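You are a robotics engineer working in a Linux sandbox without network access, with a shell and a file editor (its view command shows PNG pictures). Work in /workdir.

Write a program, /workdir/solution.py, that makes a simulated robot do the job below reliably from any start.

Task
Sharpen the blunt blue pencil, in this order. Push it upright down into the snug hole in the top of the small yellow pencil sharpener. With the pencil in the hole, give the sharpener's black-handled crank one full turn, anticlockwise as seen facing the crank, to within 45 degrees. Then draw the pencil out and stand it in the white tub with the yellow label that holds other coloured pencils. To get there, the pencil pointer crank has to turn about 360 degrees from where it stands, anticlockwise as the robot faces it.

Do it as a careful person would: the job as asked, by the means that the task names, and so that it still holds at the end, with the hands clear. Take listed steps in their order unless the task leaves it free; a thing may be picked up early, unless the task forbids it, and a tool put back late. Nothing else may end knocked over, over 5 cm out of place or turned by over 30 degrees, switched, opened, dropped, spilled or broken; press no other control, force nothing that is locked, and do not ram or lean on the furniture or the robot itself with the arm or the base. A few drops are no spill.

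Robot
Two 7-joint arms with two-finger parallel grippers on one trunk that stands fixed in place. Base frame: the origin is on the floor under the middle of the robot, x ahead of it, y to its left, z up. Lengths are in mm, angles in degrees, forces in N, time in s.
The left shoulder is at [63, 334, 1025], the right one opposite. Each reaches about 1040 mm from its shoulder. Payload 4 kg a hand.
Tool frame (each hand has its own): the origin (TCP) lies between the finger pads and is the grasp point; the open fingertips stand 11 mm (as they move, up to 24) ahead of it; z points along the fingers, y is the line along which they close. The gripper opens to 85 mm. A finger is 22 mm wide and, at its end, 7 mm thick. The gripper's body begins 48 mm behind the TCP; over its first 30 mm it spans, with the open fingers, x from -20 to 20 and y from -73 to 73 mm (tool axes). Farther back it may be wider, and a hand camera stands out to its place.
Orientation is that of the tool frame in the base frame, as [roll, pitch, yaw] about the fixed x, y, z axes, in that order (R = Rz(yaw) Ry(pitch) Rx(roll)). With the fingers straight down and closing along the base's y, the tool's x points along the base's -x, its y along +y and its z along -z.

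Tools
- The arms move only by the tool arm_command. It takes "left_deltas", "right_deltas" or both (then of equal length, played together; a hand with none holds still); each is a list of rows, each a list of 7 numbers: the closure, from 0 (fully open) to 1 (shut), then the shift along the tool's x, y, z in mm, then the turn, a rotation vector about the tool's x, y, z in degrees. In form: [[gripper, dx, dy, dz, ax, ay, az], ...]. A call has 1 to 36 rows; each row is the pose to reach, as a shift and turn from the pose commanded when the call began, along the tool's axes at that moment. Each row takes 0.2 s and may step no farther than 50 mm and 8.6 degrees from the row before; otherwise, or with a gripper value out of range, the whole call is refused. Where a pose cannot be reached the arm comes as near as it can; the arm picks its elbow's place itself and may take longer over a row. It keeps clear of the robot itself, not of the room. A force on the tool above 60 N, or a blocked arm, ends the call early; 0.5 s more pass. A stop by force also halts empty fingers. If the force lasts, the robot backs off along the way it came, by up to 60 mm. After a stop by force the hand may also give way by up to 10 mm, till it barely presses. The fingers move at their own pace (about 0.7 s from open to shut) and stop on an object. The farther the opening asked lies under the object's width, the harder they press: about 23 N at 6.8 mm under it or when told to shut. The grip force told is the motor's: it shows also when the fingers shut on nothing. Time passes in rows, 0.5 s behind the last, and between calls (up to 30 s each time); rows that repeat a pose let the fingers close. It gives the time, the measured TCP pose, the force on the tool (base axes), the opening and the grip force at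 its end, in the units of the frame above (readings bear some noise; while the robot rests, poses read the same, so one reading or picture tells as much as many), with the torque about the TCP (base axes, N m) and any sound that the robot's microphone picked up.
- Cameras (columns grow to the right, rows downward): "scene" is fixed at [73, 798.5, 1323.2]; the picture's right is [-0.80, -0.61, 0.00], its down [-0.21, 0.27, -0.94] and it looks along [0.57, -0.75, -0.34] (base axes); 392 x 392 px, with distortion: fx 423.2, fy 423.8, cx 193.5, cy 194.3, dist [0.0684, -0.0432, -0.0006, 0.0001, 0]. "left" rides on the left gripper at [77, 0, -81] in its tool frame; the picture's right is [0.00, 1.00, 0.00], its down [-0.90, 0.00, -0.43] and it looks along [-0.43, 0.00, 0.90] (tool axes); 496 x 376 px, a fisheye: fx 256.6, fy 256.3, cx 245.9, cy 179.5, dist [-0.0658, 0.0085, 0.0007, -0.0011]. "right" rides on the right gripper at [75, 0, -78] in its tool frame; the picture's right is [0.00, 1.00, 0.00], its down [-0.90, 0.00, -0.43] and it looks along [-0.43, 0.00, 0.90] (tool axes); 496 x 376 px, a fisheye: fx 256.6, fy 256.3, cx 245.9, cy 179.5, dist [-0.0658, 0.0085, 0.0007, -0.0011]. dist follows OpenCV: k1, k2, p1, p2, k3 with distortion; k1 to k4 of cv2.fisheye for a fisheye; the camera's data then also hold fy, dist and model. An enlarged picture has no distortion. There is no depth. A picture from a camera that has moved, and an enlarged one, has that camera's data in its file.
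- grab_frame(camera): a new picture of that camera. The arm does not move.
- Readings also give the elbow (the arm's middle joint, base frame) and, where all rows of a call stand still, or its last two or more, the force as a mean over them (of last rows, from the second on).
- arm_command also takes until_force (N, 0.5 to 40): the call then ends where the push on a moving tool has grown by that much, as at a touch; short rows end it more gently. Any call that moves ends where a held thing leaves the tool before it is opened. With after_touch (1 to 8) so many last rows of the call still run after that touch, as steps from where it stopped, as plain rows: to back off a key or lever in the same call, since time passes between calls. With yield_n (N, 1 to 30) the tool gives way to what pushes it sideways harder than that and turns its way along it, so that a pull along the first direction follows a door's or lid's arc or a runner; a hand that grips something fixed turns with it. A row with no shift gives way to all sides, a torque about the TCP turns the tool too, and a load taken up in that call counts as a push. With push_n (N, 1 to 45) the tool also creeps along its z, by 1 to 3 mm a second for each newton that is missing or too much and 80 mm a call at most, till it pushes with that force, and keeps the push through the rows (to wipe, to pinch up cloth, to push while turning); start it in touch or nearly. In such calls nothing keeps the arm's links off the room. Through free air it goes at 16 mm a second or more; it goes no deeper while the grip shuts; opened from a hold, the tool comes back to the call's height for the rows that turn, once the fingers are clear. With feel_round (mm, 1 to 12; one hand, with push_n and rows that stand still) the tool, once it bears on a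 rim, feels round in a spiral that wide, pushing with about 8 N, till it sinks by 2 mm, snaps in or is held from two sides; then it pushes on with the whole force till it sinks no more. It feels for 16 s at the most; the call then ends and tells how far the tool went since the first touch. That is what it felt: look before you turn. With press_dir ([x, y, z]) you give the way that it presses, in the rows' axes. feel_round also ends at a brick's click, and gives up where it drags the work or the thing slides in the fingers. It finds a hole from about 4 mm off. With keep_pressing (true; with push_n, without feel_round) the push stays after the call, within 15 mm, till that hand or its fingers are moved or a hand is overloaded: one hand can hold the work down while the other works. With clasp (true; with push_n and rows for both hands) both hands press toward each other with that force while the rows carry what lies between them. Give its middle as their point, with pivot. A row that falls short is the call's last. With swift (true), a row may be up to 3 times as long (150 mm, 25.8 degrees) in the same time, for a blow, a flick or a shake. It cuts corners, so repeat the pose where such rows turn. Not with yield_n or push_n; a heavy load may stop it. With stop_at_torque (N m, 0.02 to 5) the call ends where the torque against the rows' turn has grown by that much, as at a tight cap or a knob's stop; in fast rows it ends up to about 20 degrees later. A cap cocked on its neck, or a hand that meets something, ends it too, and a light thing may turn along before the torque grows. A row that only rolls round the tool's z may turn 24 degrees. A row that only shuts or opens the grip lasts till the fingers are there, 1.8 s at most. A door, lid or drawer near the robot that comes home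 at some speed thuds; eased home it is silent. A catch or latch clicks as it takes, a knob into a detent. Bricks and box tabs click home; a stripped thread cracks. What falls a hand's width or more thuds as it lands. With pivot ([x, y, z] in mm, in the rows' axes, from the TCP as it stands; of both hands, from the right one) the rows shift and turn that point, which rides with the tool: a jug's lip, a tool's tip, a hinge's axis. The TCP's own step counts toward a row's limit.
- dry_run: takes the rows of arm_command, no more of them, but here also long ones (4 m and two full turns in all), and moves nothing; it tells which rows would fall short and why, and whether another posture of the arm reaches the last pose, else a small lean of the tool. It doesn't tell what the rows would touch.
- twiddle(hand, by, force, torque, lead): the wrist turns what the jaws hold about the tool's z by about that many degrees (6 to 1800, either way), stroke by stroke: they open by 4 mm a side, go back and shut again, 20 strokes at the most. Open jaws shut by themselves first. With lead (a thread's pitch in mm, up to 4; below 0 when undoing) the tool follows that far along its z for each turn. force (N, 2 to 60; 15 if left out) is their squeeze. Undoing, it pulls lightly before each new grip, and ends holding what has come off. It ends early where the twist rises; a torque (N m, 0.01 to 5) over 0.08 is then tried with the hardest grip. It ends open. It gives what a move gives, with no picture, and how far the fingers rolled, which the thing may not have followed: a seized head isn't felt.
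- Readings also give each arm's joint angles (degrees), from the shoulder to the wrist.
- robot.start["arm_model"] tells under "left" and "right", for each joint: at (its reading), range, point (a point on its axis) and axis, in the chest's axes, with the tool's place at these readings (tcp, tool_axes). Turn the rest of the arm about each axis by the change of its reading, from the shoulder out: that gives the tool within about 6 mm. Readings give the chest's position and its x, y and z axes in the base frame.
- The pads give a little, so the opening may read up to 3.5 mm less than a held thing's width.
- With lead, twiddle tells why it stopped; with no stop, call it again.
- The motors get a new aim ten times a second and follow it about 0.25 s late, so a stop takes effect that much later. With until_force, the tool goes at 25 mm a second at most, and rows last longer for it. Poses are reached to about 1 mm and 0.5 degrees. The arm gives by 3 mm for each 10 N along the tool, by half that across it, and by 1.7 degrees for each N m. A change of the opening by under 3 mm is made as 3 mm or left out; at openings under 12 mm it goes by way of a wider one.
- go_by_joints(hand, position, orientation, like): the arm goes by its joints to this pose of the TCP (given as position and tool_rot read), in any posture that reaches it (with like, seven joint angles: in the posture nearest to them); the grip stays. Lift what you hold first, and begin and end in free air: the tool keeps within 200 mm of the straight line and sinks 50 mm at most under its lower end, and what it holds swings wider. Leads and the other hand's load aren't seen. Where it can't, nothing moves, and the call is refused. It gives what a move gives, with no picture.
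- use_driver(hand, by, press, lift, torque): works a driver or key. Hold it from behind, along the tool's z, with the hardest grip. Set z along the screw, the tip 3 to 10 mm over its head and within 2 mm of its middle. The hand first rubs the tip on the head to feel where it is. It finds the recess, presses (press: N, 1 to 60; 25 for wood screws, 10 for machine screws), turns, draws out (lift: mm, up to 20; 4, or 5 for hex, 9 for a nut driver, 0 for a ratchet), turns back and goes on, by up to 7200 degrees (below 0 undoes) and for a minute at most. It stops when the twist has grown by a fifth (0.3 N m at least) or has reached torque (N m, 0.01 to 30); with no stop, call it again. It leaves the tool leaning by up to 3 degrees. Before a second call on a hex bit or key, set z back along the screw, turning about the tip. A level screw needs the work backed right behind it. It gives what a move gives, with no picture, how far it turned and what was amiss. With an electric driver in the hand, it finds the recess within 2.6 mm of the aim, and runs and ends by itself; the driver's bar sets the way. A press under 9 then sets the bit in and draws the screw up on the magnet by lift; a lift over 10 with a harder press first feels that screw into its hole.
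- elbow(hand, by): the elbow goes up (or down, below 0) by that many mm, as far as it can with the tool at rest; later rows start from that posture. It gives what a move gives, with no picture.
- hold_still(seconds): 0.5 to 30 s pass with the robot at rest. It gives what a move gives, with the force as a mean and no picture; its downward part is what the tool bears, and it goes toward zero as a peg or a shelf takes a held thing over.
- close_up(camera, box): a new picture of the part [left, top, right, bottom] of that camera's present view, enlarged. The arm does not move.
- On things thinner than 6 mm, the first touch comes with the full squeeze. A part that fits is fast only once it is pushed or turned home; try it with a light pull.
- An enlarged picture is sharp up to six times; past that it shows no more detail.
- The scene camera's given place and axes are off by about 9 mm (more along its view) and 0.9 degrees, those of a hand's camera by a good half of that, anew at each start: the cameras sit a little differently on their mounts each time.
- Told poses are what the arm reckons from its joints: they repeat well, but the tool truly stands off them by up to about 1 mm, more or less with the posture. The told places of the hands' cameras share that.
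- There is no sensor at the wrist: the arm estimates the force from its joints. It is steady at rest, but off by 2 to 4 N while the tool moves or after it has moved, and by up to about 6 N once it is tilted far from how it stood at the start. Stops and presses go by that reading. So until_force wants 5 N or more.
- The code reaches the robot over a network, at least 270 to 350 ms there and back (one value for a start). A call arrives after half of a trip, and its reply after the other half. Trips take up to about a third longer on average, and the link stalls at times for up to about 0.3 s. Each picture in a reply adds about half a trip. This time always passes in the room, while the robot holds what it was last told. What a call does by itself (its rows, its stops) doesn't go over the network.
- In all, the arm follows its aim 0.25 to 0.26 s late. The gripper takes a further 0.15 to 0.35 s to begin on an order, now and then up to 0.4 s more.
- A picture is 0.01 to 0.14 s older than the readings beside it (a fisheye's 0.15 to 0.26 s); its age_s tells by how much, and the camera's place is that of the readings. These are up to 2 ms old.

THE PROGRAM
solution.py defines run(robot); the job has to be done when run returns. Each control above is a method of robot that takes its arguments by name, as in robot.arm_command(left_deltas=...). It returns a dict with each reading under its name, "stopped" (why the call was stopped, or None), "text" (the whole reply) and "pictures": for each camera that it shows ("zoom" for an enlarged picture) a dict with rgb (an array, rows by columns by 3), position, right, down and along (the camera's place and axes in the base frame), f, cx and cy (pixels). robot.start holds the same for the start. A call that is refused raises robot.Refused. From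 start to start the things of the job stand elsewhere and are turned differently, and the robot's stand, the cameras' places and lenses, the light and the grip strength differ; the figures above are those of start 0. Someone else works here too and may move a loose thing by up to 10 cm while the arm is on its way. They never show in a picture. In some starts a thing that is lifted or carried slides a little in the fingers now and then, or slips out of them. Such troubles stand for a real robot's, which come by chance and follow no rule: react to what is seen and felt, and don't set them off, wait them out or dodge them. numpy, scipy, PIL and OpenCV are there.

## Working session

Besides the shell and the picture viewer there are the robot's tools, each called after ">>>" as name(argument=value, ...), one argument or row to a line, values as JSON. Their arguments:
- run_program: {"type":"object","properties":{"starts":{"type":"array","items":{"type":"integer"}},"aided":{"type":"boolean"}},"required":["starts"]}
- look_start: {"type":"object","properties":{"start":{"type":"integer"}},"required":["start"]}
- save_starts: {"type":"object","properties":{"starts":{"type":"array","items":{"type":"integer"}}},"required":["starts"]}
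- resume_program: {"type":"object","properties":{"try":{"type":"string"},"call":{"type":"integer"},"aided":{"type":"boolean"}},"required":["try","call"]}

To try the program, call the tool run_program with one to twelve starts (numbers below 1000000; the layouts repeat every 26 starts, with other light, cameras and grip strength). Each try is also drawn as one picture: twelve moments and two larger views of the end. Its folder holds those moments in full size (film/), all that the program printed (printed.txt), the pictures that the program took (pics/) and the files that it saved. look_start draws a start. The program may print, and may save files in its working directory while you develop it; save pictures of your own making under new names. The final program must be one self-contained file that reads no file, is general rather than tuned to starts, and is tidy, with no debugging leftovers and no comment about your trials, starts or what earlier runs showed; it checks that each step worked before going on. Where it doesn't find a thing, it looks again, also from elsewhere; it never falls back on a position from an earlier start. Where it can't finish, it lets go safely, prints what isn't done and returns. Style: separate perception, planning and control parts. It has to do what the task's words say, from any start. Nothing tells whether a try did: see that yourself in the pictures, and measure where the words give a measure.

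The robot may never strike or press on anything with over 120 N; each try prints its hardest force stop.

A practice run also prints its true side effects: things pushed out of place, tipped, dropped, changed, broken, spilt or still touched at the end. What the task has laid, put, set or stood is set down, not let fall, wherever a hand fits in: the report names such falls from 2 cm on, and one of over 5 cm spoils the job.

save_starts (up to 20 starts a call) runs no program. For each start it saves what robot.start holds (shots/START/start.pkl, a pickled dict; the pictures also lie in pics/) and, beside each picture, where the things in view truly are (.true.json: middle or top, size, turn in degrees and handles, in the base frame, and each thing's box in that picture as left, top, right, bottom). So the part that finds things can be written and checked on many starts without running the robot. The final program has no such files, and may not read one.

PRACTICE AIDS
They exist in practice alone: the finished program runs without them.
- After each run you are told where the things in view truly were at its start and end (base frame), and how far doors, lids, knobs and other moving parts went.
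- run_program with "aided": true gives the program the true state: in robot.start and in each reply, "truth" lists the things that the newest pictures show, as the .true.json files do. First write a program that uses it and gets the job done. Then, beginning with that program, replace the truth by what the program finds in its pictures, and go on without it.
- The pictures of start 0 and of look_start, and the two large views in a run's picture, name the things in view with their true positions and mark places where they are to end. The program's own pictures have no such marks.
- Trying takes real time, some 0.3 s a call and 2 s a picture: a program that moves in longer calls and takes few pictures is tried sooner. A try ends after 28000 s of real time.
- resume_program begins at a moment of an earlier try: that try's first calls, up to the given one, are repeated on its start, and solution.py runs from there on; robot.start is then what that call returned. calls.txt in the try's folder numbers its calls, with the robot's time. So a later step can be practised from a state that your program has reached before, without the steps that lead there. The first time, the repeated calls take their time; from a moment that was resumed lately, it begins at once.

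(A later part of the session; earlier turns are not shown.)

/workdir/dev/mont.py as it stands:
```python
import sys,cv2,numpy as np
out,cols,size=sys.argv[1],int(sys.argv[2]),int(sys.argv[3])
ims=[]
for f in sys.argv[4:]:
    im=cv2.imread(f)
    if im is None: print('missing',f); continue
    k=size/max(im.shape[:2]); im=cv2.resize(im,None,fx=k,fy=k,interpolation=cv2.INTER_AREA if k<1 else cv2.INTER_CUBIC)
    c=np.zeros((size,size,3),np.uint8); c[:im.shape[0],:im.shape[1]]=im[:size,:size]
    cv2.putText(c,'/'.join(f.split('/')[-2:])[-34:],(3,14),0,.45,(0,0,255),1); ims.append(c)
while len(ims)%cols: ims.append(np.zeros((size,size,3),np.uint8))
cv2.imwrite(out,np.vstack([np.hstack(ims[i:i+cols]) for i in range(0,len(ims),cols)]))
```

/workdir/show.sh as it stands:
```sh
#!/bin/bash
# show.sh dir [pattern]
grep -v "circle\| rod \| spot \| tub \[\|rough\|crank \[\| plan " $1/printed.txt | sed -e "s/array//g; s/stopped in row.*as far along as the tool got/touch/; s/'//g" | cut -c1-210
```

```bash
cd /workdir; ./show.sh runs/013_start4 | grep -v "TUB\|HOLE" | head -120; echo; ./show.sh runs/013_start5 | head -30
```

```text
   16.7 cal [ -0.8    4.1  -19.49  -0.2   -0.11  -0.82 782.21] 800 1767 0.67 [247, 255, 260, 285, 343, 377]
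   38.6 cal [  1.18   1.75   2.4    0.33  -0.11  -0.12 780.64] 1226 2051 0.41 [350, 235, 339, 316, 388, 423]
   43.1 JOINTS right [51.   2.7 63.9 95.1 -9.  59.3 15.3] [-9.44  2.84 -0.66 93.48 -4.3  59.01 10.23]
   75.3 STANDING None | true {centre: [750.0, 335.0, 783.0], tilt: 90, foot_top_z: [780.0, 787.0]}
   75.3 CRANK 0.01 0.0 | true {centre: [598.0, 0.0, 887.0], now: 0.0}
   75.3 pick left [748.31 354.91 806.48] [ 0.  0. -1.]
   81.1 LYING Rod(a=([749.68, 418.25, 785.18]), b=([749.75, 248.25, 785.18])) | true {centre: [750.0, 335.0, 783.0], tilt: 90, foot_top_z: [780.0, 787.0]}
   90.4 stop left touch [750.2 353.4 802.5] [0.0, 0.7, 0.5]
   91.8 touch [750.4 353.6 802.6] [749.71 353.25 806.48]
   95.3 width 8.1
   95.3 pinched Rod(a=([-105. ,    0. ,   21.3]), b=([65. ,  0. , 21.3]))
  109.9 stop left stopped in row 4 (left hand): the held thing left the tool; the commanded pose is now the measured one [ 672.8  104.4 1053.5] [6.2, 3.3, 0.4]
Trouble: the left hand was stopped on its way
  126.2 JOINTS left [ 68.5   5.4  85.4  95.4 -13.8  60.3  20.2] [-10.47   2.82  -1.66  93.52  -4.24  58.99  10.2 ]
  136.5 JOINTS right [-37.5   4.  -30.6  92.9  -1.4  58.6   8. ] [-9.44  2.84 -0.66 93.48 -4.3  59.01 10.23]
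  160.4 STANDING None | true {centre: [628.0, 187.0, 783.0], tilt: 90, foot_top_z: [780.0, 787.0]}
  160.4 CRANK 0.1 0.1 | true {centre: [598.0, 0.0, 887.0], now: 0.0}
  165.7 JOINTS right [-38.8   4.  -32.2  92.9  -1.   58.6   7.2] [-9.44  2.84 -0.66 93.48 -4.3  59.01 10.23]
  172.1 pick left [614.73 202.52 806.48] [ 0.  0. -1.]
  178.7 LYING Rod(a=([580.17, 256.9 , 785.18]), b=([675.02, 115.82, 785.18])) | true {centre: [628.0, 187.0, 783.0], tilt: 90, foot_top_z: [780.0, 787.0]}
  188.0 stop left touch [615.6 202.5 802.8] [1.4, 0.9, -1.1]
  189.3 touch [615.7 202.2 802.8] [616.44 202.96 806.48]
  192.7 width 8.1
  192.7 pinched Rod(a=([-104.5,    0. ,   21.3]), b=([65.5,  0. , 21.3]))
  198.2 dry left left hand would fall short: row 12 (row 12: the arm is stretched; short by 10.0 mm and 186.0 degrees; another posture of the arm reaches the last pose) [  24.8   41.4   23.8   69.   -16.4   72.
  198.2 dry left left hand would fall short: row 12 (row 12: joint 4, 6 at its end (1 is at the shoulder); short by 14.0 mm and 189.0 degrees; another posture of the arm reaches the last pose) [  24.8   41.4   
  198.2 dry left left hand would fall short: row 12 (row 12: joint 4 at its end (1 is at the shoulder); short by 32.0 mm and 193.0 degrees; another posture of the arm reaches the last pose) [  24.8   41.4   23.
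  198.2 dry left left hand would fall short: row 12, 13, 14, 15 (row 12: joint 4 at its end (1 is at the shoulder); short by 40.0 mm and 191.0 degrees; another posture of the arm reaches the last pose) [  24.8 
  198.2 JOINTS left [  24.8   41.4   23.8   69.   -16.4   72.8 -125. ] [-11.55  46.14  -4.19  99.93  75.29 -76.9  -31.78]
solution.py:1097: UserWarning: Gimbal lock detected. Setting third angle to zero since it is not possible to uniquely determine all angles.
  arm.travel(shifted(hover, [20, arm.outward * 110, 15]), then=[hover, deep, backed(deep, 70)])
Trouble: the pencil was not made out over the hole
  247.7 stop left touch [616.5 201.5 803.2] [2.3, 0.7, 0.0]
  269.9 JOINTS right [ -54.8   55.6 -124.5   92.3   71.1  101.6  -51.1] [-9.44  2.84 -0.66 93.48 -4.3  59.01 10.23]
  297.9 STANDING None | true {centre: [664.0, 137.0, 783.0], tilt: 90, foot_top_z: [780.0, 787.0]}
  297.9 CRANK 0.31 0.31 | true {centre: [598.0, 0.0, 887.0], now: 0.0}
  303.2 JOINTS right [-38.3   3.7 -31.4  93.3  -1.5  58.2   7.8] [-9.44  2.84 -0.66 93.48 -4.3  59.01 10.23]
  309.6 pick left [651.17 153.84 806.48] [ 0.  0. -1.]
  316.0 LYING Rod(a=([616.09, 207.15, 785.18]), b=([711.39,  66.37, 785.18])) | true {centre: [664.0, 137.0, 783.0], tilt: 90, foot_top_z: [780.0, 787.0]}
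  325.3 stop left touch [652.7 153.9 802.7] [0.6, 0.3, 2.5]
  326.7 touch [653.  153.8 802.8] [652.53 153.32 806.48]
  330.0 width 8.1
  330.0 pinched Rod(a=([-105.5,    0. ,   21.3]), b=([64.5,  0. , 21.3]))
  335.6 dry left left hand would fall short: row 12 (row 12: joint 4, 6 at its end (1 is at the shoulder); short by 10.0 mm and 187.0 degrees; another posture of the arm reaches the last pose) [  30.5   49.9   
  335.6 dry left left hand would fall short: row 12 (row 12: joint 4, 6 at its end (1 is at the shoulder); short by 14.0 mm and 191.0 degrees; another posture of the arm reaches the last pose) [  30.5   49.9   
  335.6 dry left left hand would fall short: row 12 (row 12: joint 4, 6 at its end (1 is at the shoulder); short by 32.0 mm and 194.0 degrees; another posture of the arm reaches the last pose) [  30.5   49.9   
  335.6 dry left left hand would fall short: row 12, 13, 14, 15 (row 12: joint 4 at its end (1 is at the shoulder); short by 49.0 mm and 194.0 degrees; another posture of the arm reaches the last pose) [  30.5 
  335.6 JOINTS left [  30.5   49.9   34.8   55.4  -26.3   81.4 -126.5] [-11.55  46.03  -4.2   99.91  75.32 -76.86 -31.91]
Trouble: it found no way there; nothing moved
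  354.0 stop left touch [653.5 153.4 803.5] [2.1, 0.5, -1.1]
  388.4 STANDING None | true {centre: [666.0, 139.0, 783.0], tilt: 90, foot_top_z: [780.0, 787.0]}
  388.4 CRANK 0.22 0.22 | true {centre: [598.0, 0.0, 887.0], now: 0.0}
  393.7 JOINTS right [-38.8   4.3 -32.2  92.5  -1.1  59.1   7.6] [-9.44  2.84 -0.66 93.48 -4.3  59.01 10.23]
  400.3 pick left [652.91 154.39 806.48] [ 0.  0. -1.]
  406.9 LYING Rod(a=([617.01, 207.37, 785.18]), b=([714.51,  68.11, 785.18])) | true {centre: [666.0, 139.0, 783.0], tilt: 90, foot_top_z: [780.0, 787.0]}
  416.1 stop left touch [653.8 154.7 802.9] [0.7, 1.1, 0.3]
  417.4 touch [654.1 154.5 803. ] [654.29 154.12 806.48]
  420.8 width 8.1
  420.8 pinched Rod(a=([-105. ,    0. ,   21.3]), b=([65. ,  0. , 21.3]))
  426.3 dry left left hand would fall short: row 12 (row 12: joint 4, 6 at its end (1 is at the shoulder); short by 9.0 mm and 185.0 degrees; another posture of the arm reaches the last pose) [  27.5   48.9   2
  426.3 dry left left hand would fall short: row 12 (row 12: the arm is stretched; short by 13.0 mm and 190.0 degrees; another posture of the arm reaches the last pose) [  27.5   48.9   27.4   55.1  -20.6   80.
  426.3 dry left left hand would fall short: row 12 (row 12: joint 4 at its end (1 is at the shoulder); short by 32.0 mm and 193.0 degrees; another posture of the arm reaches the last pose) [  27.5   48.9   27.
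  426.3 dry left left hand would fall short: row 12, 13, 14, 15 (row 12: joint 4 at its end (1 is at the shoulder); short by 45.0 mm and 192.0 degrees; another posture of the arm reaches the last pose) [  27.5 
  426.3 JOINTS left [  27.5   48.9   27.4   55.1  -20.6   80.  -129.8] [-11.55  46.08  -4.19  99.92  75.31 -76.88 -31.84]
Trouble: it found no way there; nothing moved
  444.7 stop left touch [654.7 154.6 802.9] [1.4, 0.4, -1.1]
  479.2 STANDING None | true {centre: [668.0, 139.0, 783.0], tilt: 90, foot_top_z: [780.0, 787.0]}
  479.2 CRANK 0.24 0.24 | true {centre: [598.0, 0.0, 887.0], now: 0.0}
  484.7 JOINTS right [-37.7   4.2 -31.2  92.7  -0.9  58.8   7.2] [-9.44  2.84 -0.66 93.48 -4.3  59.01 10.23]
  491.0 pick left [654.28 155.28 806.48] [ 0.  0. -1.]
  497.3 LYING Rod(a=([618.13, 207.87, 785.18]), b=([716.63,  69.31, 785.18])) | true {centre: [668.0, 139.0, 783.0], tilt: 90, foot_top_z: [780.0, 787.0]}
  506.6 stop left touch [655.  155.2 802.7] [-2.3, 3.2, 3.1]
  508.0 touch [655.1 155.2 802.7] [655.79 154.89 806.48]
  511.3 width 8.1
  511.3 pinched Rod(a=([-106. ,    0. ,   21.3]), b=([64. ,  0. , 21.3]))
  516.8 dry left left hand would fall short: row 12 (row 12: joint 4 at its end (1 is at the shoulder); short by 9.0 mm and 185.0 degrees; another posture of the arm reaches the last pose) [  25.8   48.8   23.3
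  516.8 dry left left hand would fall short: row 12 (row 12: joint 4 at its end (1 is at the shoulder); short by 13.0 mm and 188.0 degrees; another posture of the arm reaches the last pose) [  25.8   48.8   23.
  516.8 dry left left hand would fall short: row 12 (row 12: joint 4, 6 at its end (1 is at the shoulder); short by 32.0 mm and 192.0 degrees; another posture of the arm reaches the last pose) [  25.8   48.8   
  516.8 dry left left hand would fall short: row 12, 13, 14, 15 (row 12: joint 4 at its end (1 is at the shoulder); short by 44.0 mm and 192.0 degrees; another posture of the arm reaches the last pose) [  25.8 
  516.8 JOINTS left [  25.8   48.8   23.3   54.3  -17.6   80.  -132. ] [-11.56  45.97  -4.2   99.91  75.33 -76.84 -31.97]
Trouble: it found no way there; nothing moved
  535.3 stop left touch [655.6 155.4 803. ] [1.7, -0.8, -0.9]
  569.7 STANDING None | true {centre: [668.0, 140.0, 783.0], tilt: 90, foot_top_z: [780.0, 787.0]}
  569.7 CRANK 0.1 0.1 | true {centre: [598.0, 0.0, 887.0], now: 0.0}
  575.1 JOINTS right [-37.7   4.2 -30.9  92.6  -1.4  58.9   8. ] [-9.44  2.84 -0.66 93.48 -4.3  59.01 10.23]
  581.6 pick left [655.05 155.31 806.48] [ 0.  0. -1.]
  588.0 LYING Rod(a=([618.29, 207.72, 785.18]), b=([717.84,  69.92, 785.18])) | true {centre: [668.0, 140.0, 783.0], tilt: 90, foot_top_z: [780.0, 787.0]}
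  597.4 stop left touch [655.7 155.2 802.7] [2.1, 0.4, 1.0]
  598.7 touch [655.8 155.1 802.8] [656.36 155.03 806.48]
  602.2 width 8.1
  602.2 pinched Rod(a=([-105. ,    0. ,   21.3]), b=([65. ,  0. , 21.3]))
  607.8 dry left left hand would fall short: row 12 (row 12: joint 4 at its end (1 is at the shoulder); short by 9.0 mm and 184.0 degrees; another posture of the arm reaches the last pose) [  24.6   48.6   20.6
  607.8 dry left left hand would fall short: row 12 (row 12: joint 4 at its end (1 is at the shoulder); short by 13.0 mm and 187.0 degrees; another posture of the arm reaches the last pose) [  24.6   48.6   20.
  607.8 dry left left hand would fall short: row 12 (row 12: joint 4, 6 at its end (1 is at the shoulder); short by 32.0 mm and 191.0 degrees; another posture of the arm reaches the last pose) [  24.6   48.6   
  607.8 dry left left hand would fall short: row 12, 13, 14, 15 (row 12: joint 4 at its end (1 is at the shoulder); short by 44.0 mm and 191.0 degrees; another posture of the arm reaches the last pose) [  24.6 
  607.8 JOINTS left [  24.6   48.6   20.6   54.   -15.5   79.6 -133.5] [-11.55  46.08  -4.19  99.92  75.31 -76.88 -31.84]
  637.2 HELD [-4.3   2.22 40.81] [0. 0. 1.] [-4.98  2.22  9.17] | true {centre: [666.0, 2.0, 1030.0], tilt: 0, foot_top_z: [945.0, 1115.0]}
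  647.2 HELD [ 0.68  0.55 17.85] [-0. -0.  1.] [-0.6  -0.06 -0.2 ] | true {centre: [670.0, 0.0, 1008.0], tilt: 0, foot_top_z: [923.0, 1093.0]}
  655.0 stop left touch [663.2  16.6 961.7] [5.3, 3.0, 2.1]
  656.4 DEPTH 39.66 | true {centre: [671.0, 0.0, 950.0], tilt: 0, foot_top_z: [865.0, 1035.0]}
  669.0 JOINTS left [ 66.2  17.7  99.   95.2 -32.6  67.7  37.3] [-10.47   2.82  -1.66  93.52  -4.24  58.99  10.2 ]
  690.1 STANDING Rod(a=([669.43,   0.84, 912.32]), b=([ 669.46,    0.65, 1035.68])) | true {centre: [671.0, 0.0, 950.0], tilt: 0, foot_top_z: [865.0, 1035.0]}
  690.1 CRANK 0.1 0.09 | true {centre: [598.0, 0.0, 887.0], now: 0.0}
  695.9 cranking right [574.09   0.12 898.11] [ 0.77  0.   -0.64]
  715.5 crank 44.71 26.1 [0.9, -0.3, -1.5] [-0.38 -0.4  -0.11]
  721.5 crank 133.95 21.5 [-0.6, 7.1, 4.6] [-0.28  4.16  4.76]
  728.1 crank 223.19 26.4 [-0.7, 4.5, 0.3] [-0.3  -0.04  0.54]
  734.1 crank 312.42 21.5 [3.7, 2.7, -17.7] [ -1.11  -3.43 -12.29]
  739.0 stop right touch [575.6 -27.6 903.6] [0.8, 1.4, -1.0]
  740.5 crank 322.34 26.4 [0.7, 1.5, -1.1] [0. 0. 0.]
Trouble: the crank resisted
  752.4 JOINTS right [-35.6   4.1 -28.9  92.8  -1.1  58.6   7.6] [-9.44  2.84 -0.66 93.48 -4.3  59.01 10.23]
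  776.2 STANDING Rod(a=([669.41,   1.23, 911.92]), b=([ 669.42,    0.99, 1035.53])) | true {centre: [671.0, 0.0, 950.0], tilt: 0, foot_top_z: [865.0, 1035.0]}
  776.2 CRANK -37.9 322.1 | true {centre: [598.0, -21.0, 880.0], now: 320.6}
  782.0 cranking right [574.36 -28.45 898.11] [ 0.77  0.01 -0.64]
  801.9 crank 362.0 26.1 [0.9, -0.1, -1.2] [-1.68  0.84  0.89]
  822.2 STANDING Rod(a=([669.58,   1.15, 911.84]), b=([ 669.64,    0.94, 1035.55])) | true {centre: [671.0, 0.0, 950.0], tilt: 0, foot_top_z: [865.0, 1035.0]}
  822.2 CRANK -0.54 359.45 | true {centre: [598.0, -1.0, 887.0], now: 359.1}
  833.7 width 8.1
  839.8 standing [ 694.44 -499.36  785.43] [0.04 0.37 0.93] [ 0.28  0.41 -0.87]

    0.0 dry left left hand would fall short: row 6, 7, 8, 9, 10, 11 (row 6: joint 6, 7 at its end (1 is at the shoulder); short by 11.0 mm and 114.0 degrees; another posture of the arm reaches the last pose) [ 
    0.0 dry left left hand would fall short: row 6, 7, 8, 9, 10, 11 (row 6: joint 6, 7 at its end (1 is at the shoulder); short by 12.0 mm and 126.0 degrees; another posture of the arm reaches the last pose) [ 
    0.0 dry left left hand would fall short: row 6, 7, 8, 9, 10, 11 (row 6: joint 6, 7 at its end (1 is at the shoulder); short by 14.0 mm and 154.0 degrees; another posture of the arm reaches the last pose) [ 
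    0.0 dry left left hand would fall short: row 6, 7, 8, 9, 10, 11 (row 6: joint 6, 7 at its end (1 is at the shoulder); short by 12.0 mm and 117.0 degrees; another posture of the arm reaches the last pose) [ 
    0.0 JOINTS left [ -12.8    5.    29.5   77.3   -2.5   98.3 -138.2] [  6.92  24.11  -1.95  69.45   0.8   86.45 171.  ]
   31.4 cal [  0.48  -1.45   4.27   0.26  -0.14   0.24 779.47] 1058 2008 0.47 [284, 290, 288, 342, 367, 437]
   35.7 JOINTS left [45.5  2.3 57.8 95.4 -8.3 58.9 14.4] [-7.53  2.79  1.46 93.5  -4.47 59.05 10.42]
   56.7 cal [ -4.74   4.27   2.99  -0.29   0.27   0.49 780.49] 668 1706 0.46 [324, 222, 304, 257, 317, 282]
   60.8 JOINTS right [49.8  3.  63.2 94.8 -9.6 59.7 15.9] [-9.4   2.86 -0.61 93.46 -4.3  59.02 10.23]
   74.8 TUB [ 661.09 -415.64  894.98] | true {centre: [661.0, -415.0, 838.0], tilt: 0, foot_top_z: [780.0, 895.0]}
   89.9 HOLE [671.82 -51.22 904.68] | true {top: [670.0, -50.0, 865.0]}
   89.9 STANDING None | true {centre: [750.0, 285.0, 783.0], tilt: 90, foot_top_z: [780.0, 787.0]}
   89.9 CRANK -0.68 0.0 | true {centre: [598.0, -50.0, 887.0], now: 0.0}
   89.9 pick left [749.78 303.44 805.03] [ 0.  0. -1.]
   95.5 LYING Rod(a=([750.1 , 367.96, 783.73]), b=([749.15, 197.96, 783.73])) | true {centre: [750.0, 285.0, 783.0], tilt: 90, foot_top_z: [780.0, 787.0]}
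  104.2 stop left touch [751.1 301.7 804.1] [-0.3, -2.8, 1.7]
  105.5 touch [751.4 301.7 804.2] [749.74 302.96 805.03]
  108.8 width 7.9
  108.8 pinched Rod(a=([-103. ,    0. ,   21.3]), b=([67. ,  0. , 21.3]))
  122.7 stop left stopped in row 4 (left hand): the held thing left the tool; the commanded pose is now the measured one [ 677.3   56.3 1052. ] [-0.2, -0.3, -0.2]
Trouble: the left hand was stopped on its way
  137.9 JOINTS left [ 67.6   5.9  85.1  95.3 -14.5  60.5  20.5] [-7.53  2.79  1.46 93.5  -4.47 59.05 10.42]
  150.1 TUB [ 661.1  -415.7   894.98] | true {centre: [661.0, -415.0, 838.0], tilt: 0, foot_top_z: [780.0, 895.0]}
  165.2 HOLE [671.82 -51.22 904.68] | true {top: [670.0, -50.0, 865.0]}
  165.2 STANDING None | true {centre: [790.0, 19.0, 783.0], tilt: 90, foot_top_z: [778.0, 789.0]}
  165.2 CRANK -0.34 0.34 | true {centre: [598.0, -50.0, 887.0], now: 0.0}
  169.7 JOINTS right [-41.2   4.3 -35.   92.8  -0.4  58.7   6.7] [-9.4   2.86 -0.61 93.46 -4.3  59.02 10.23]
Trouble: no clear way was found to pick up the pencil
  184.1 TUB [ 661.09 -415.65  894.98] | true {centre: [661.0, -415.0, 838.0], tilt: 0, foot_top_z: [780.0, 895.0]}
  198.8 HOLE [671.82 -51.22 904.68] | true {top: [670.0, -50.0, 865.0]}
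```

```bash
cd /workdir && ls runs/013_start5/pics | sed -n '40,140p' | grep png | tr '\n' ' '; python3 - <<'EOF'
import json,glob
seen={}
for f in glob.glob('shots/*/pics/*.true.json')+glob.glob('shots/*/*.true.json'):
    st=f.split('/')[1]
    d=json.load(open(f))
    for t in (d if isinstance(d,list) else d.get('things',[])):
        seen.setdefault(st,{})[t['name']+str(t.get('centre',t.get('top')))]=t
import numpy as np
for st in ('0','5','7','24'):
    if st in seen:
        print(st)
        for t in seen[st].values(): print('  ',{k:v for k,v in t.items() if k not in('box',)})
EOF
```

```text
075_left.png 100_right.png 101_zoom.png 104_zoom.png 108_zoom.png 109_zoom.png 113_zoom.png 114_zoom.png 122_left.png 129_right.png 130_zoom.png 134_zoom.png 137_zoom.png 138_zoom.png 142_zoom.png 143_zoom.png 149_left.png 156_right.png 157_zoom.png 161_zoom.png 164_zoom.png 165_zoom.png 168_zoom.png 169_zoom.png 177_left.png 185_right.png 186_zoom.png 189_zoom.png 192_zoom.png 193_zoom.png 197_zoom.png 198_zoom.png 203_left.png 211_right.png 212_zoom.png 215_zoom.png 218_zoom.png 219_zoom.png 223_zoom.png 224_zoom.png 231_left.png 239_right.png 240_zoom.png 243_zoom.png 246_zoom.png 247_zoom.png 251_zoom.png 252_zoom.png 257_left.png 264_right.png 265_zoom.png 0
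   {'name': 'blunt pencil', 'centre': [750.0, 335.0, 783.0], 'size': [8.0, 7.0, 170.0], 'yaw': -180.0, 'tilt': 90, 'foot_top_z': [780.0, 787.0]}
   {'name': 'pencil pointer hole', 'top': [670.0, 0.0, 865.0], 'size': [13.0, 13.0], 'yaw': -180.0}
   {'name': 'pencil pointer crank', 'centre': [598.0, 0.0, 887.0], 'handles': [[580.0, 0.0, 900.0]], 'moves': 'turns', 'axis': [-1.0, 0.0, 0.0], 'pivot': [628.0, 0.0, 855.0], 'now': 0.0, 'shut_open': [0.0, 360.0]}
   {'name': 'colored pencil', 'centre': [600.0, -95.0, 863.0], 'size': [8.0, 7.0, 161.0], 'yaw': -133.0, 'tilt': 12, 'foot_top_z': [784.0, 943.0]}
   {'name': 'colored pencil', 'centre': [618.0, -84.0, 861.0], 'size': [8.0, 7.0, 157.0], 'yaw': -164.0, 'tilt': 12, 'foot_top_z': [784.0, 939.0]}
   {'name': 'colored pencil', 'centre': [620.0, -166.0, 868.0], 'size': [8.0, 7.0, 171.0], 'yaw': -14.0, 'tilt': 12, 'foot_top_z': [784.0, 953.0]}
   {'name': 'colored pencil', 'centre': [659.0, -94.0, 863.0], 'size': [8.0, 7.0, 160.0], 'yaw': 137.0, 'tilt': 12, 'foot_top_z': [784.0, 941.0]}
5
   {'name': 'blunt pencil', 'centre': [750.0, 285.0, 783.0], 'size': [8.0, 7.0, 170.0], 'yaw': 180.0, 'tilt': 90, 'foot_top_z': [780.0, 787.0]}
   {'name': 'pencil pointer hole', 'top': [670.0, -50.0, 865.0], 'size': [13.0, 13.0], 'yaw': 180.0}
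   {'name': 'pencil pointer crank', 'centre': [598.0, -50.0, 887.0], 'handles': [[580.0, -50.0, 900.0]], 'moves': 'turns', 'axis': [-1.0, 0.0, 0.0], 'pivot': [628.0, -50.0, 855.0], 'now': 0.0, 'shut_open': [0.0, 360.0]}
   {'name': 'table pencils', 'top': [661.0, -415.0, 784.0], 'size': [62.0, 62.0], 'yaw': 56.0}
7
   {'name': 'blunt pencil', 'centre': [700.0, 385.0, 783.0], 'size': [8.0, 7.0, 170.0], 'yaw': 180.0, 'tilt': 90, 'foot_top_z': [780.0, 787.0]}
   {'name': 'pencil pointer hole', 'top': [620.0, 50.0, 865.0], 'size': [13.0, 13.0], 'yaw': 180.0}
   {'name': 'pencil pointer crank', 'centre': [548.0, 50.0, 887.0], 'handles': [[530.0, 50.0, 900.0]], 'moves': 'turns', 'axis': [-1.0, 0.0, 0.0], 'pivot': [578.0, 50.0, 855.0], 'now': 0.0, 'shut_open': [0.0, 360.0]}
   {'name': 'colored pencil', 'centre': [575.0, -97.0, 868.0], 'size': [8.0, 7.0, 171.0], 'yaw': -129.0, 'tilt': 12, 'foot_top_z': [784.0, 953.0]}
   {'name': 'colored pencil', 'centre': [624.0, -163.0, 863.0], 'size': [8.0, 7.0, 160.0], 'yaw': 21.0, 'tilt': 12, 'foot_top_z': [784.0, 941.0]}
   {'name': 'colored pencil', 'centre': [648.0, -109.0, 863.0], 'size': [8.0, 7.0, 161.0], 'yaw': 111.0, 'tilt': 12, 'foot_top_z': [784.0, 943.0]}
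   {'name': 'colored pencil', 'centre': [650.0, -131.0, 861.0], 'size': [8.0, 7.0, 157.0], 'yaw': 81.0, 'tilt': 12, 'foot_top_z': [784.0, 939.0]}
   {'name': 'pencil tub', 'centre': [609.0, -124.0, 838.0], 'size': [112.0, 112.0, 115.0], 'yaw': 51.0, 'tilt': 0, 'foot_top_z': [780.0, 895.0]}
   {'name': 'eyelet press lever', 'centre': [824.0, -11.0, 1026.0], 'handles': [[824.0, 9.0, 1082.0]], 'moves': 'turns', 'axis': [-1.0, 0.0, 0.0], 'pivot': [824.0, -50.0, 917.0], 'now': -0.0, 'shut_open': [0.0, 65.0]}
24
   {'name': 'blunt pencil', 'centre': [750.0, 335.0, 783.0], 'size': [8.0, 7.0, 170.0], 'yaw': 180.0, 'tilt': 90, 'foot_top_z': [780.0, 787.0]}
   {'name': 'pencil pointer hole', 'top': [670.0, 0.0, 865.0], 'size': [13.0, 13.0], 'yaw': 180.0}
   {'name': 'pencil pointer crank', 'centre': [598.0, 0.0, 887.0], 'handles': [[580.0, 0.0, 900.0]], 'moves': 'turns', 'axis': [-1.0, 0.0, 0.0], 'pivot': [628.0, 0.0, 855.0], 'now': 0.0, 'shut_open': [0.0, 360.0]}
   {'name': 'colored pencil', 'centre': [631.0, -103.0, 863.0], 'size': [8.0, 7.0, 161.0], 'yaw': -103.0, 'tilt': 12, 'foot_top_z': [784.0, 943.0]}
   {'name': 'colored pencil', 'centre': [642.0, -84.0, 861.0], 'size': [8.0, 7.0, 157.0], 'yaw': -133.0, 'tilt': 12, 'foot_top_z': [784.0, 939.0]}
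   {'name': 'colored pencil', 'centre': [685.0, -153.0, 868.0], 'size': [8.0, 7.0, 171.0], 'yaw': 17.0, 'tilt': 12, 'foot_top_z': [784.0, 953.0]}
   {'name': 'colored pencil', 'centre': [681.0, -72.0, 863.0], 'size': [8.0, 7.0, 160.0], 'yaw': 167.0, 'tilt': 12, 'foot_top_z': [784.0, 941.0]}
   {'name': 'pencil tub', 'centre': [672.0, -112.0, 838.0], 'size': [112.0, 112.0, 115.0], 'yaw': -163.0, 'tilt': 0, 'foot_top_z': [780.0, 895.0]}
```

View /workdir/runs/013_start5/film.png

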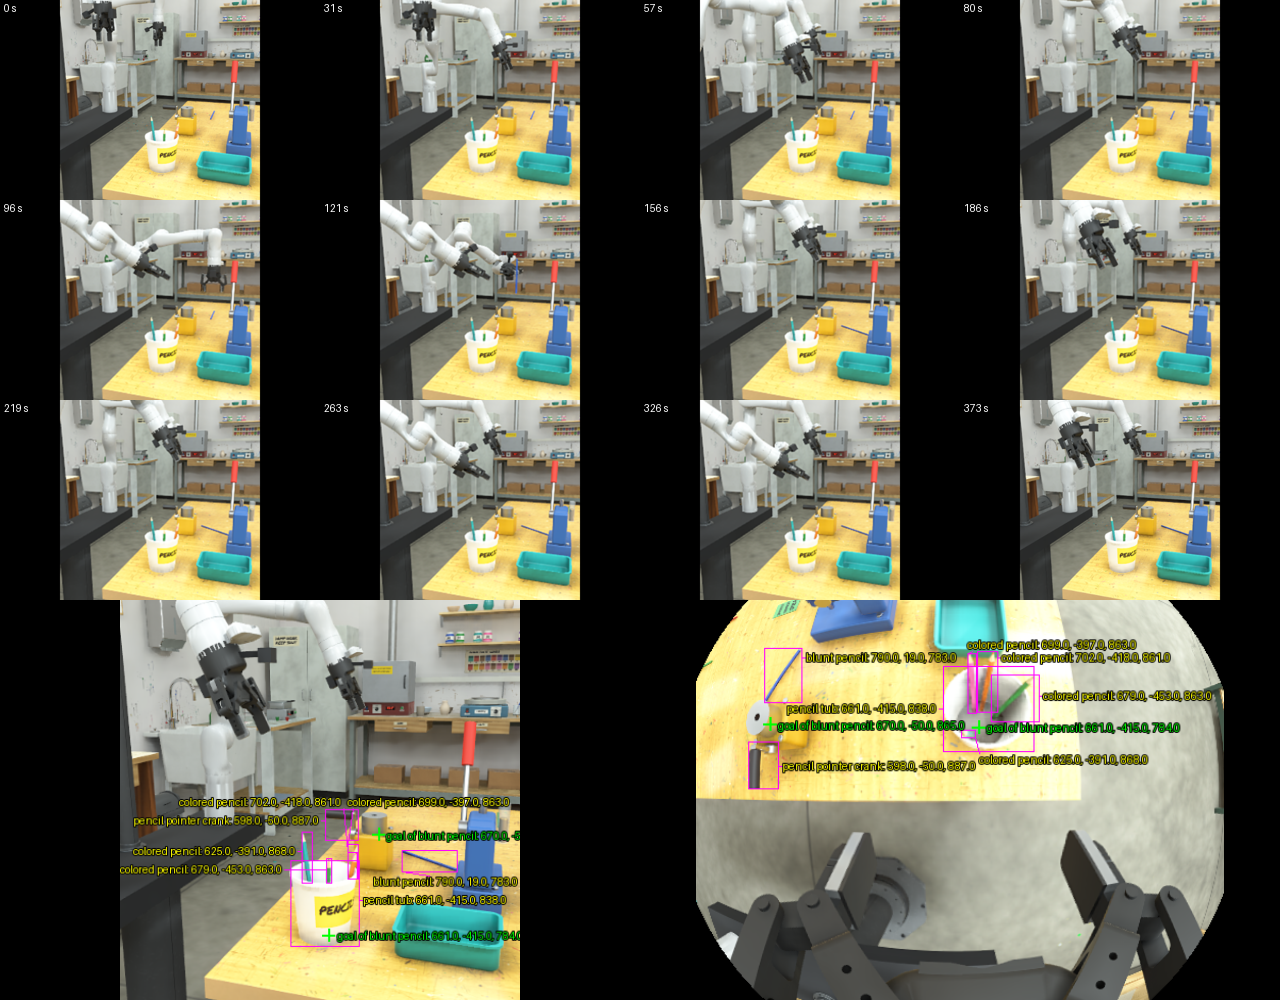

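```bash
cd /workdir && grep -n "" runs/013_start4/printed.txt | sed -n '/ 192.7 width/,/ 247.7 /p' | cut -c1-200; grep "739.0" runs/013_start4/printed.txt; awk '$2>190 && $2<262' runs/013_start4/calls.txt | tr '\n' ';'; ls runs/013_start4/pics | grep png | sed -n '30,48p' | tr '\n' ' '
```

```text
52:  192.7 width 8.1
53:  192.7 rod 104 104 [ 0.01 -1.52] 0.0 51.5 7.1
54:  192.7 pinched Rod(a=array([-104.5,    0. ,   21.3]), b=array([65.5,  0. , 21.3]))
55:  198.2 plan to put the pencil in the hole 7 -20.0
56:  198.2 dry left left hand would fall short: row 12 (row 12: the arm is stretched; short by 10.0 mm and 186.0 degrees; another posture of the arm reaches the last pose) [  24.8   41.4   23.8   69. 
57:  198.2 dry left left hand would fall short: row 12 (row 12: joint 4, 6 at its end (1 is at the shoulder); short by 14.0 mm and 189.0 degrees; another posture of the arm reaches the last pose) [  2
58:  198.2 dry left left hand would fall short: row 12 (row 12: joint 4 at its end (1 is at the shoulder); short by 32.0 mm and 193.0 degrees; another posture of the arm reaches the last pose) [  24.8
59:  198.2 dry left left hand would fall short: row 12, 13, 14, 15 (row 12: joint 4 at its end (1 is at the shoulder); short by 40.0 mm and 191.0 degrees; another posture of the arm reaches the last p
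60:  198.2 JOINTS left [  24.8   41.4   23.8   69.   -16.4   72.8 -125. ] [-11.55  46.14  -4.19  99.93  75.29 -76.9  -31.78]
61:solution.py:1097: UserWarning: Gimbal lock detected. Setting third angle to zero since it is not possible to uniquely determine all angles.
62:  arm.travel(shifted(hover, [20, arm.outward * 110, 15]), then=[hover, deep, backed(deep, 70)])
63:  221.5 circle [668.     0.03 905.02] 29.98 1.0
64:  226.1 circle [668.69   0.88 905.02] 30.04 0.82
65:  226.1 rod 148 148 [  0.21 -19.77] 27.0 104.0 8.7
66:Trouble: the pencil was not made out over the hole
67:  247.7 stop left stopped in row 32 (left hand): the force on the tool changed by as much as was asked; the commanded pose now lies on the row's line, as far along as the tool got [616.5 201.5 803.
  739.0 stop right stopped in row 9 (right hand): the force on the tool changed by as much as was asked; the commanded pose now lies on the row's line, as far along as the tool got [575.6 -27.6 903.6] [0.8, 1.4, -1.0]
104 191.2 s arm_command;105 192.7 s arm_command;106 193.0 s grab_frame;107 195.5 s arm_command;108 198.2 s arm_command;109 198.6 s dry_run;110 199.0 s dry_run;111 199.3 s dry_run;112 199.7 s dry_run;113 210.7 s go_by_joints;114 212.0 s hold_still;115 215.3 s arm_command;116 215.8 s dry_run;117 221.5 s arm_command;118 221.8 s close_up;119 222.4 s dry_run;120 226.1 s arm_command;121 226.4 s close_up;122 228.0 s hold_still;123 230.1 s arm_command;124 230.5 s dry_run;125 238.0 s arm_command;126 240.4 s arm_command;127 247.7 s arm_command;128 249.0 s hold_still;129 250.4 s arm_command;130 253.3 s arm_command;131 255.2 s arm_command;132 256.6 s hold_still;133 257.0 s dry_run;131_left.png 145_zoom.png 149_zoom.png 172_right.png 173_zoom.png 177_zoom.png 180_zoom.png 181_zoom.png 184_zoom.png 185_zoom.png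 193_left.png 196_left.png 204_left.png 229_right.png 230_zoom.png 234_zoom.png 237_zoom.png 238_zoom.png 241_zoom.png 
```

```bash
cd /workdir && P=runs/013_start4/pics; python3 dev/mont.py /tmp/m.jpg 4 420 $P/131_left.png $P/145_zoom.png $P/149_zoom.png $P/196_left.png
```

```text
(no output)
```

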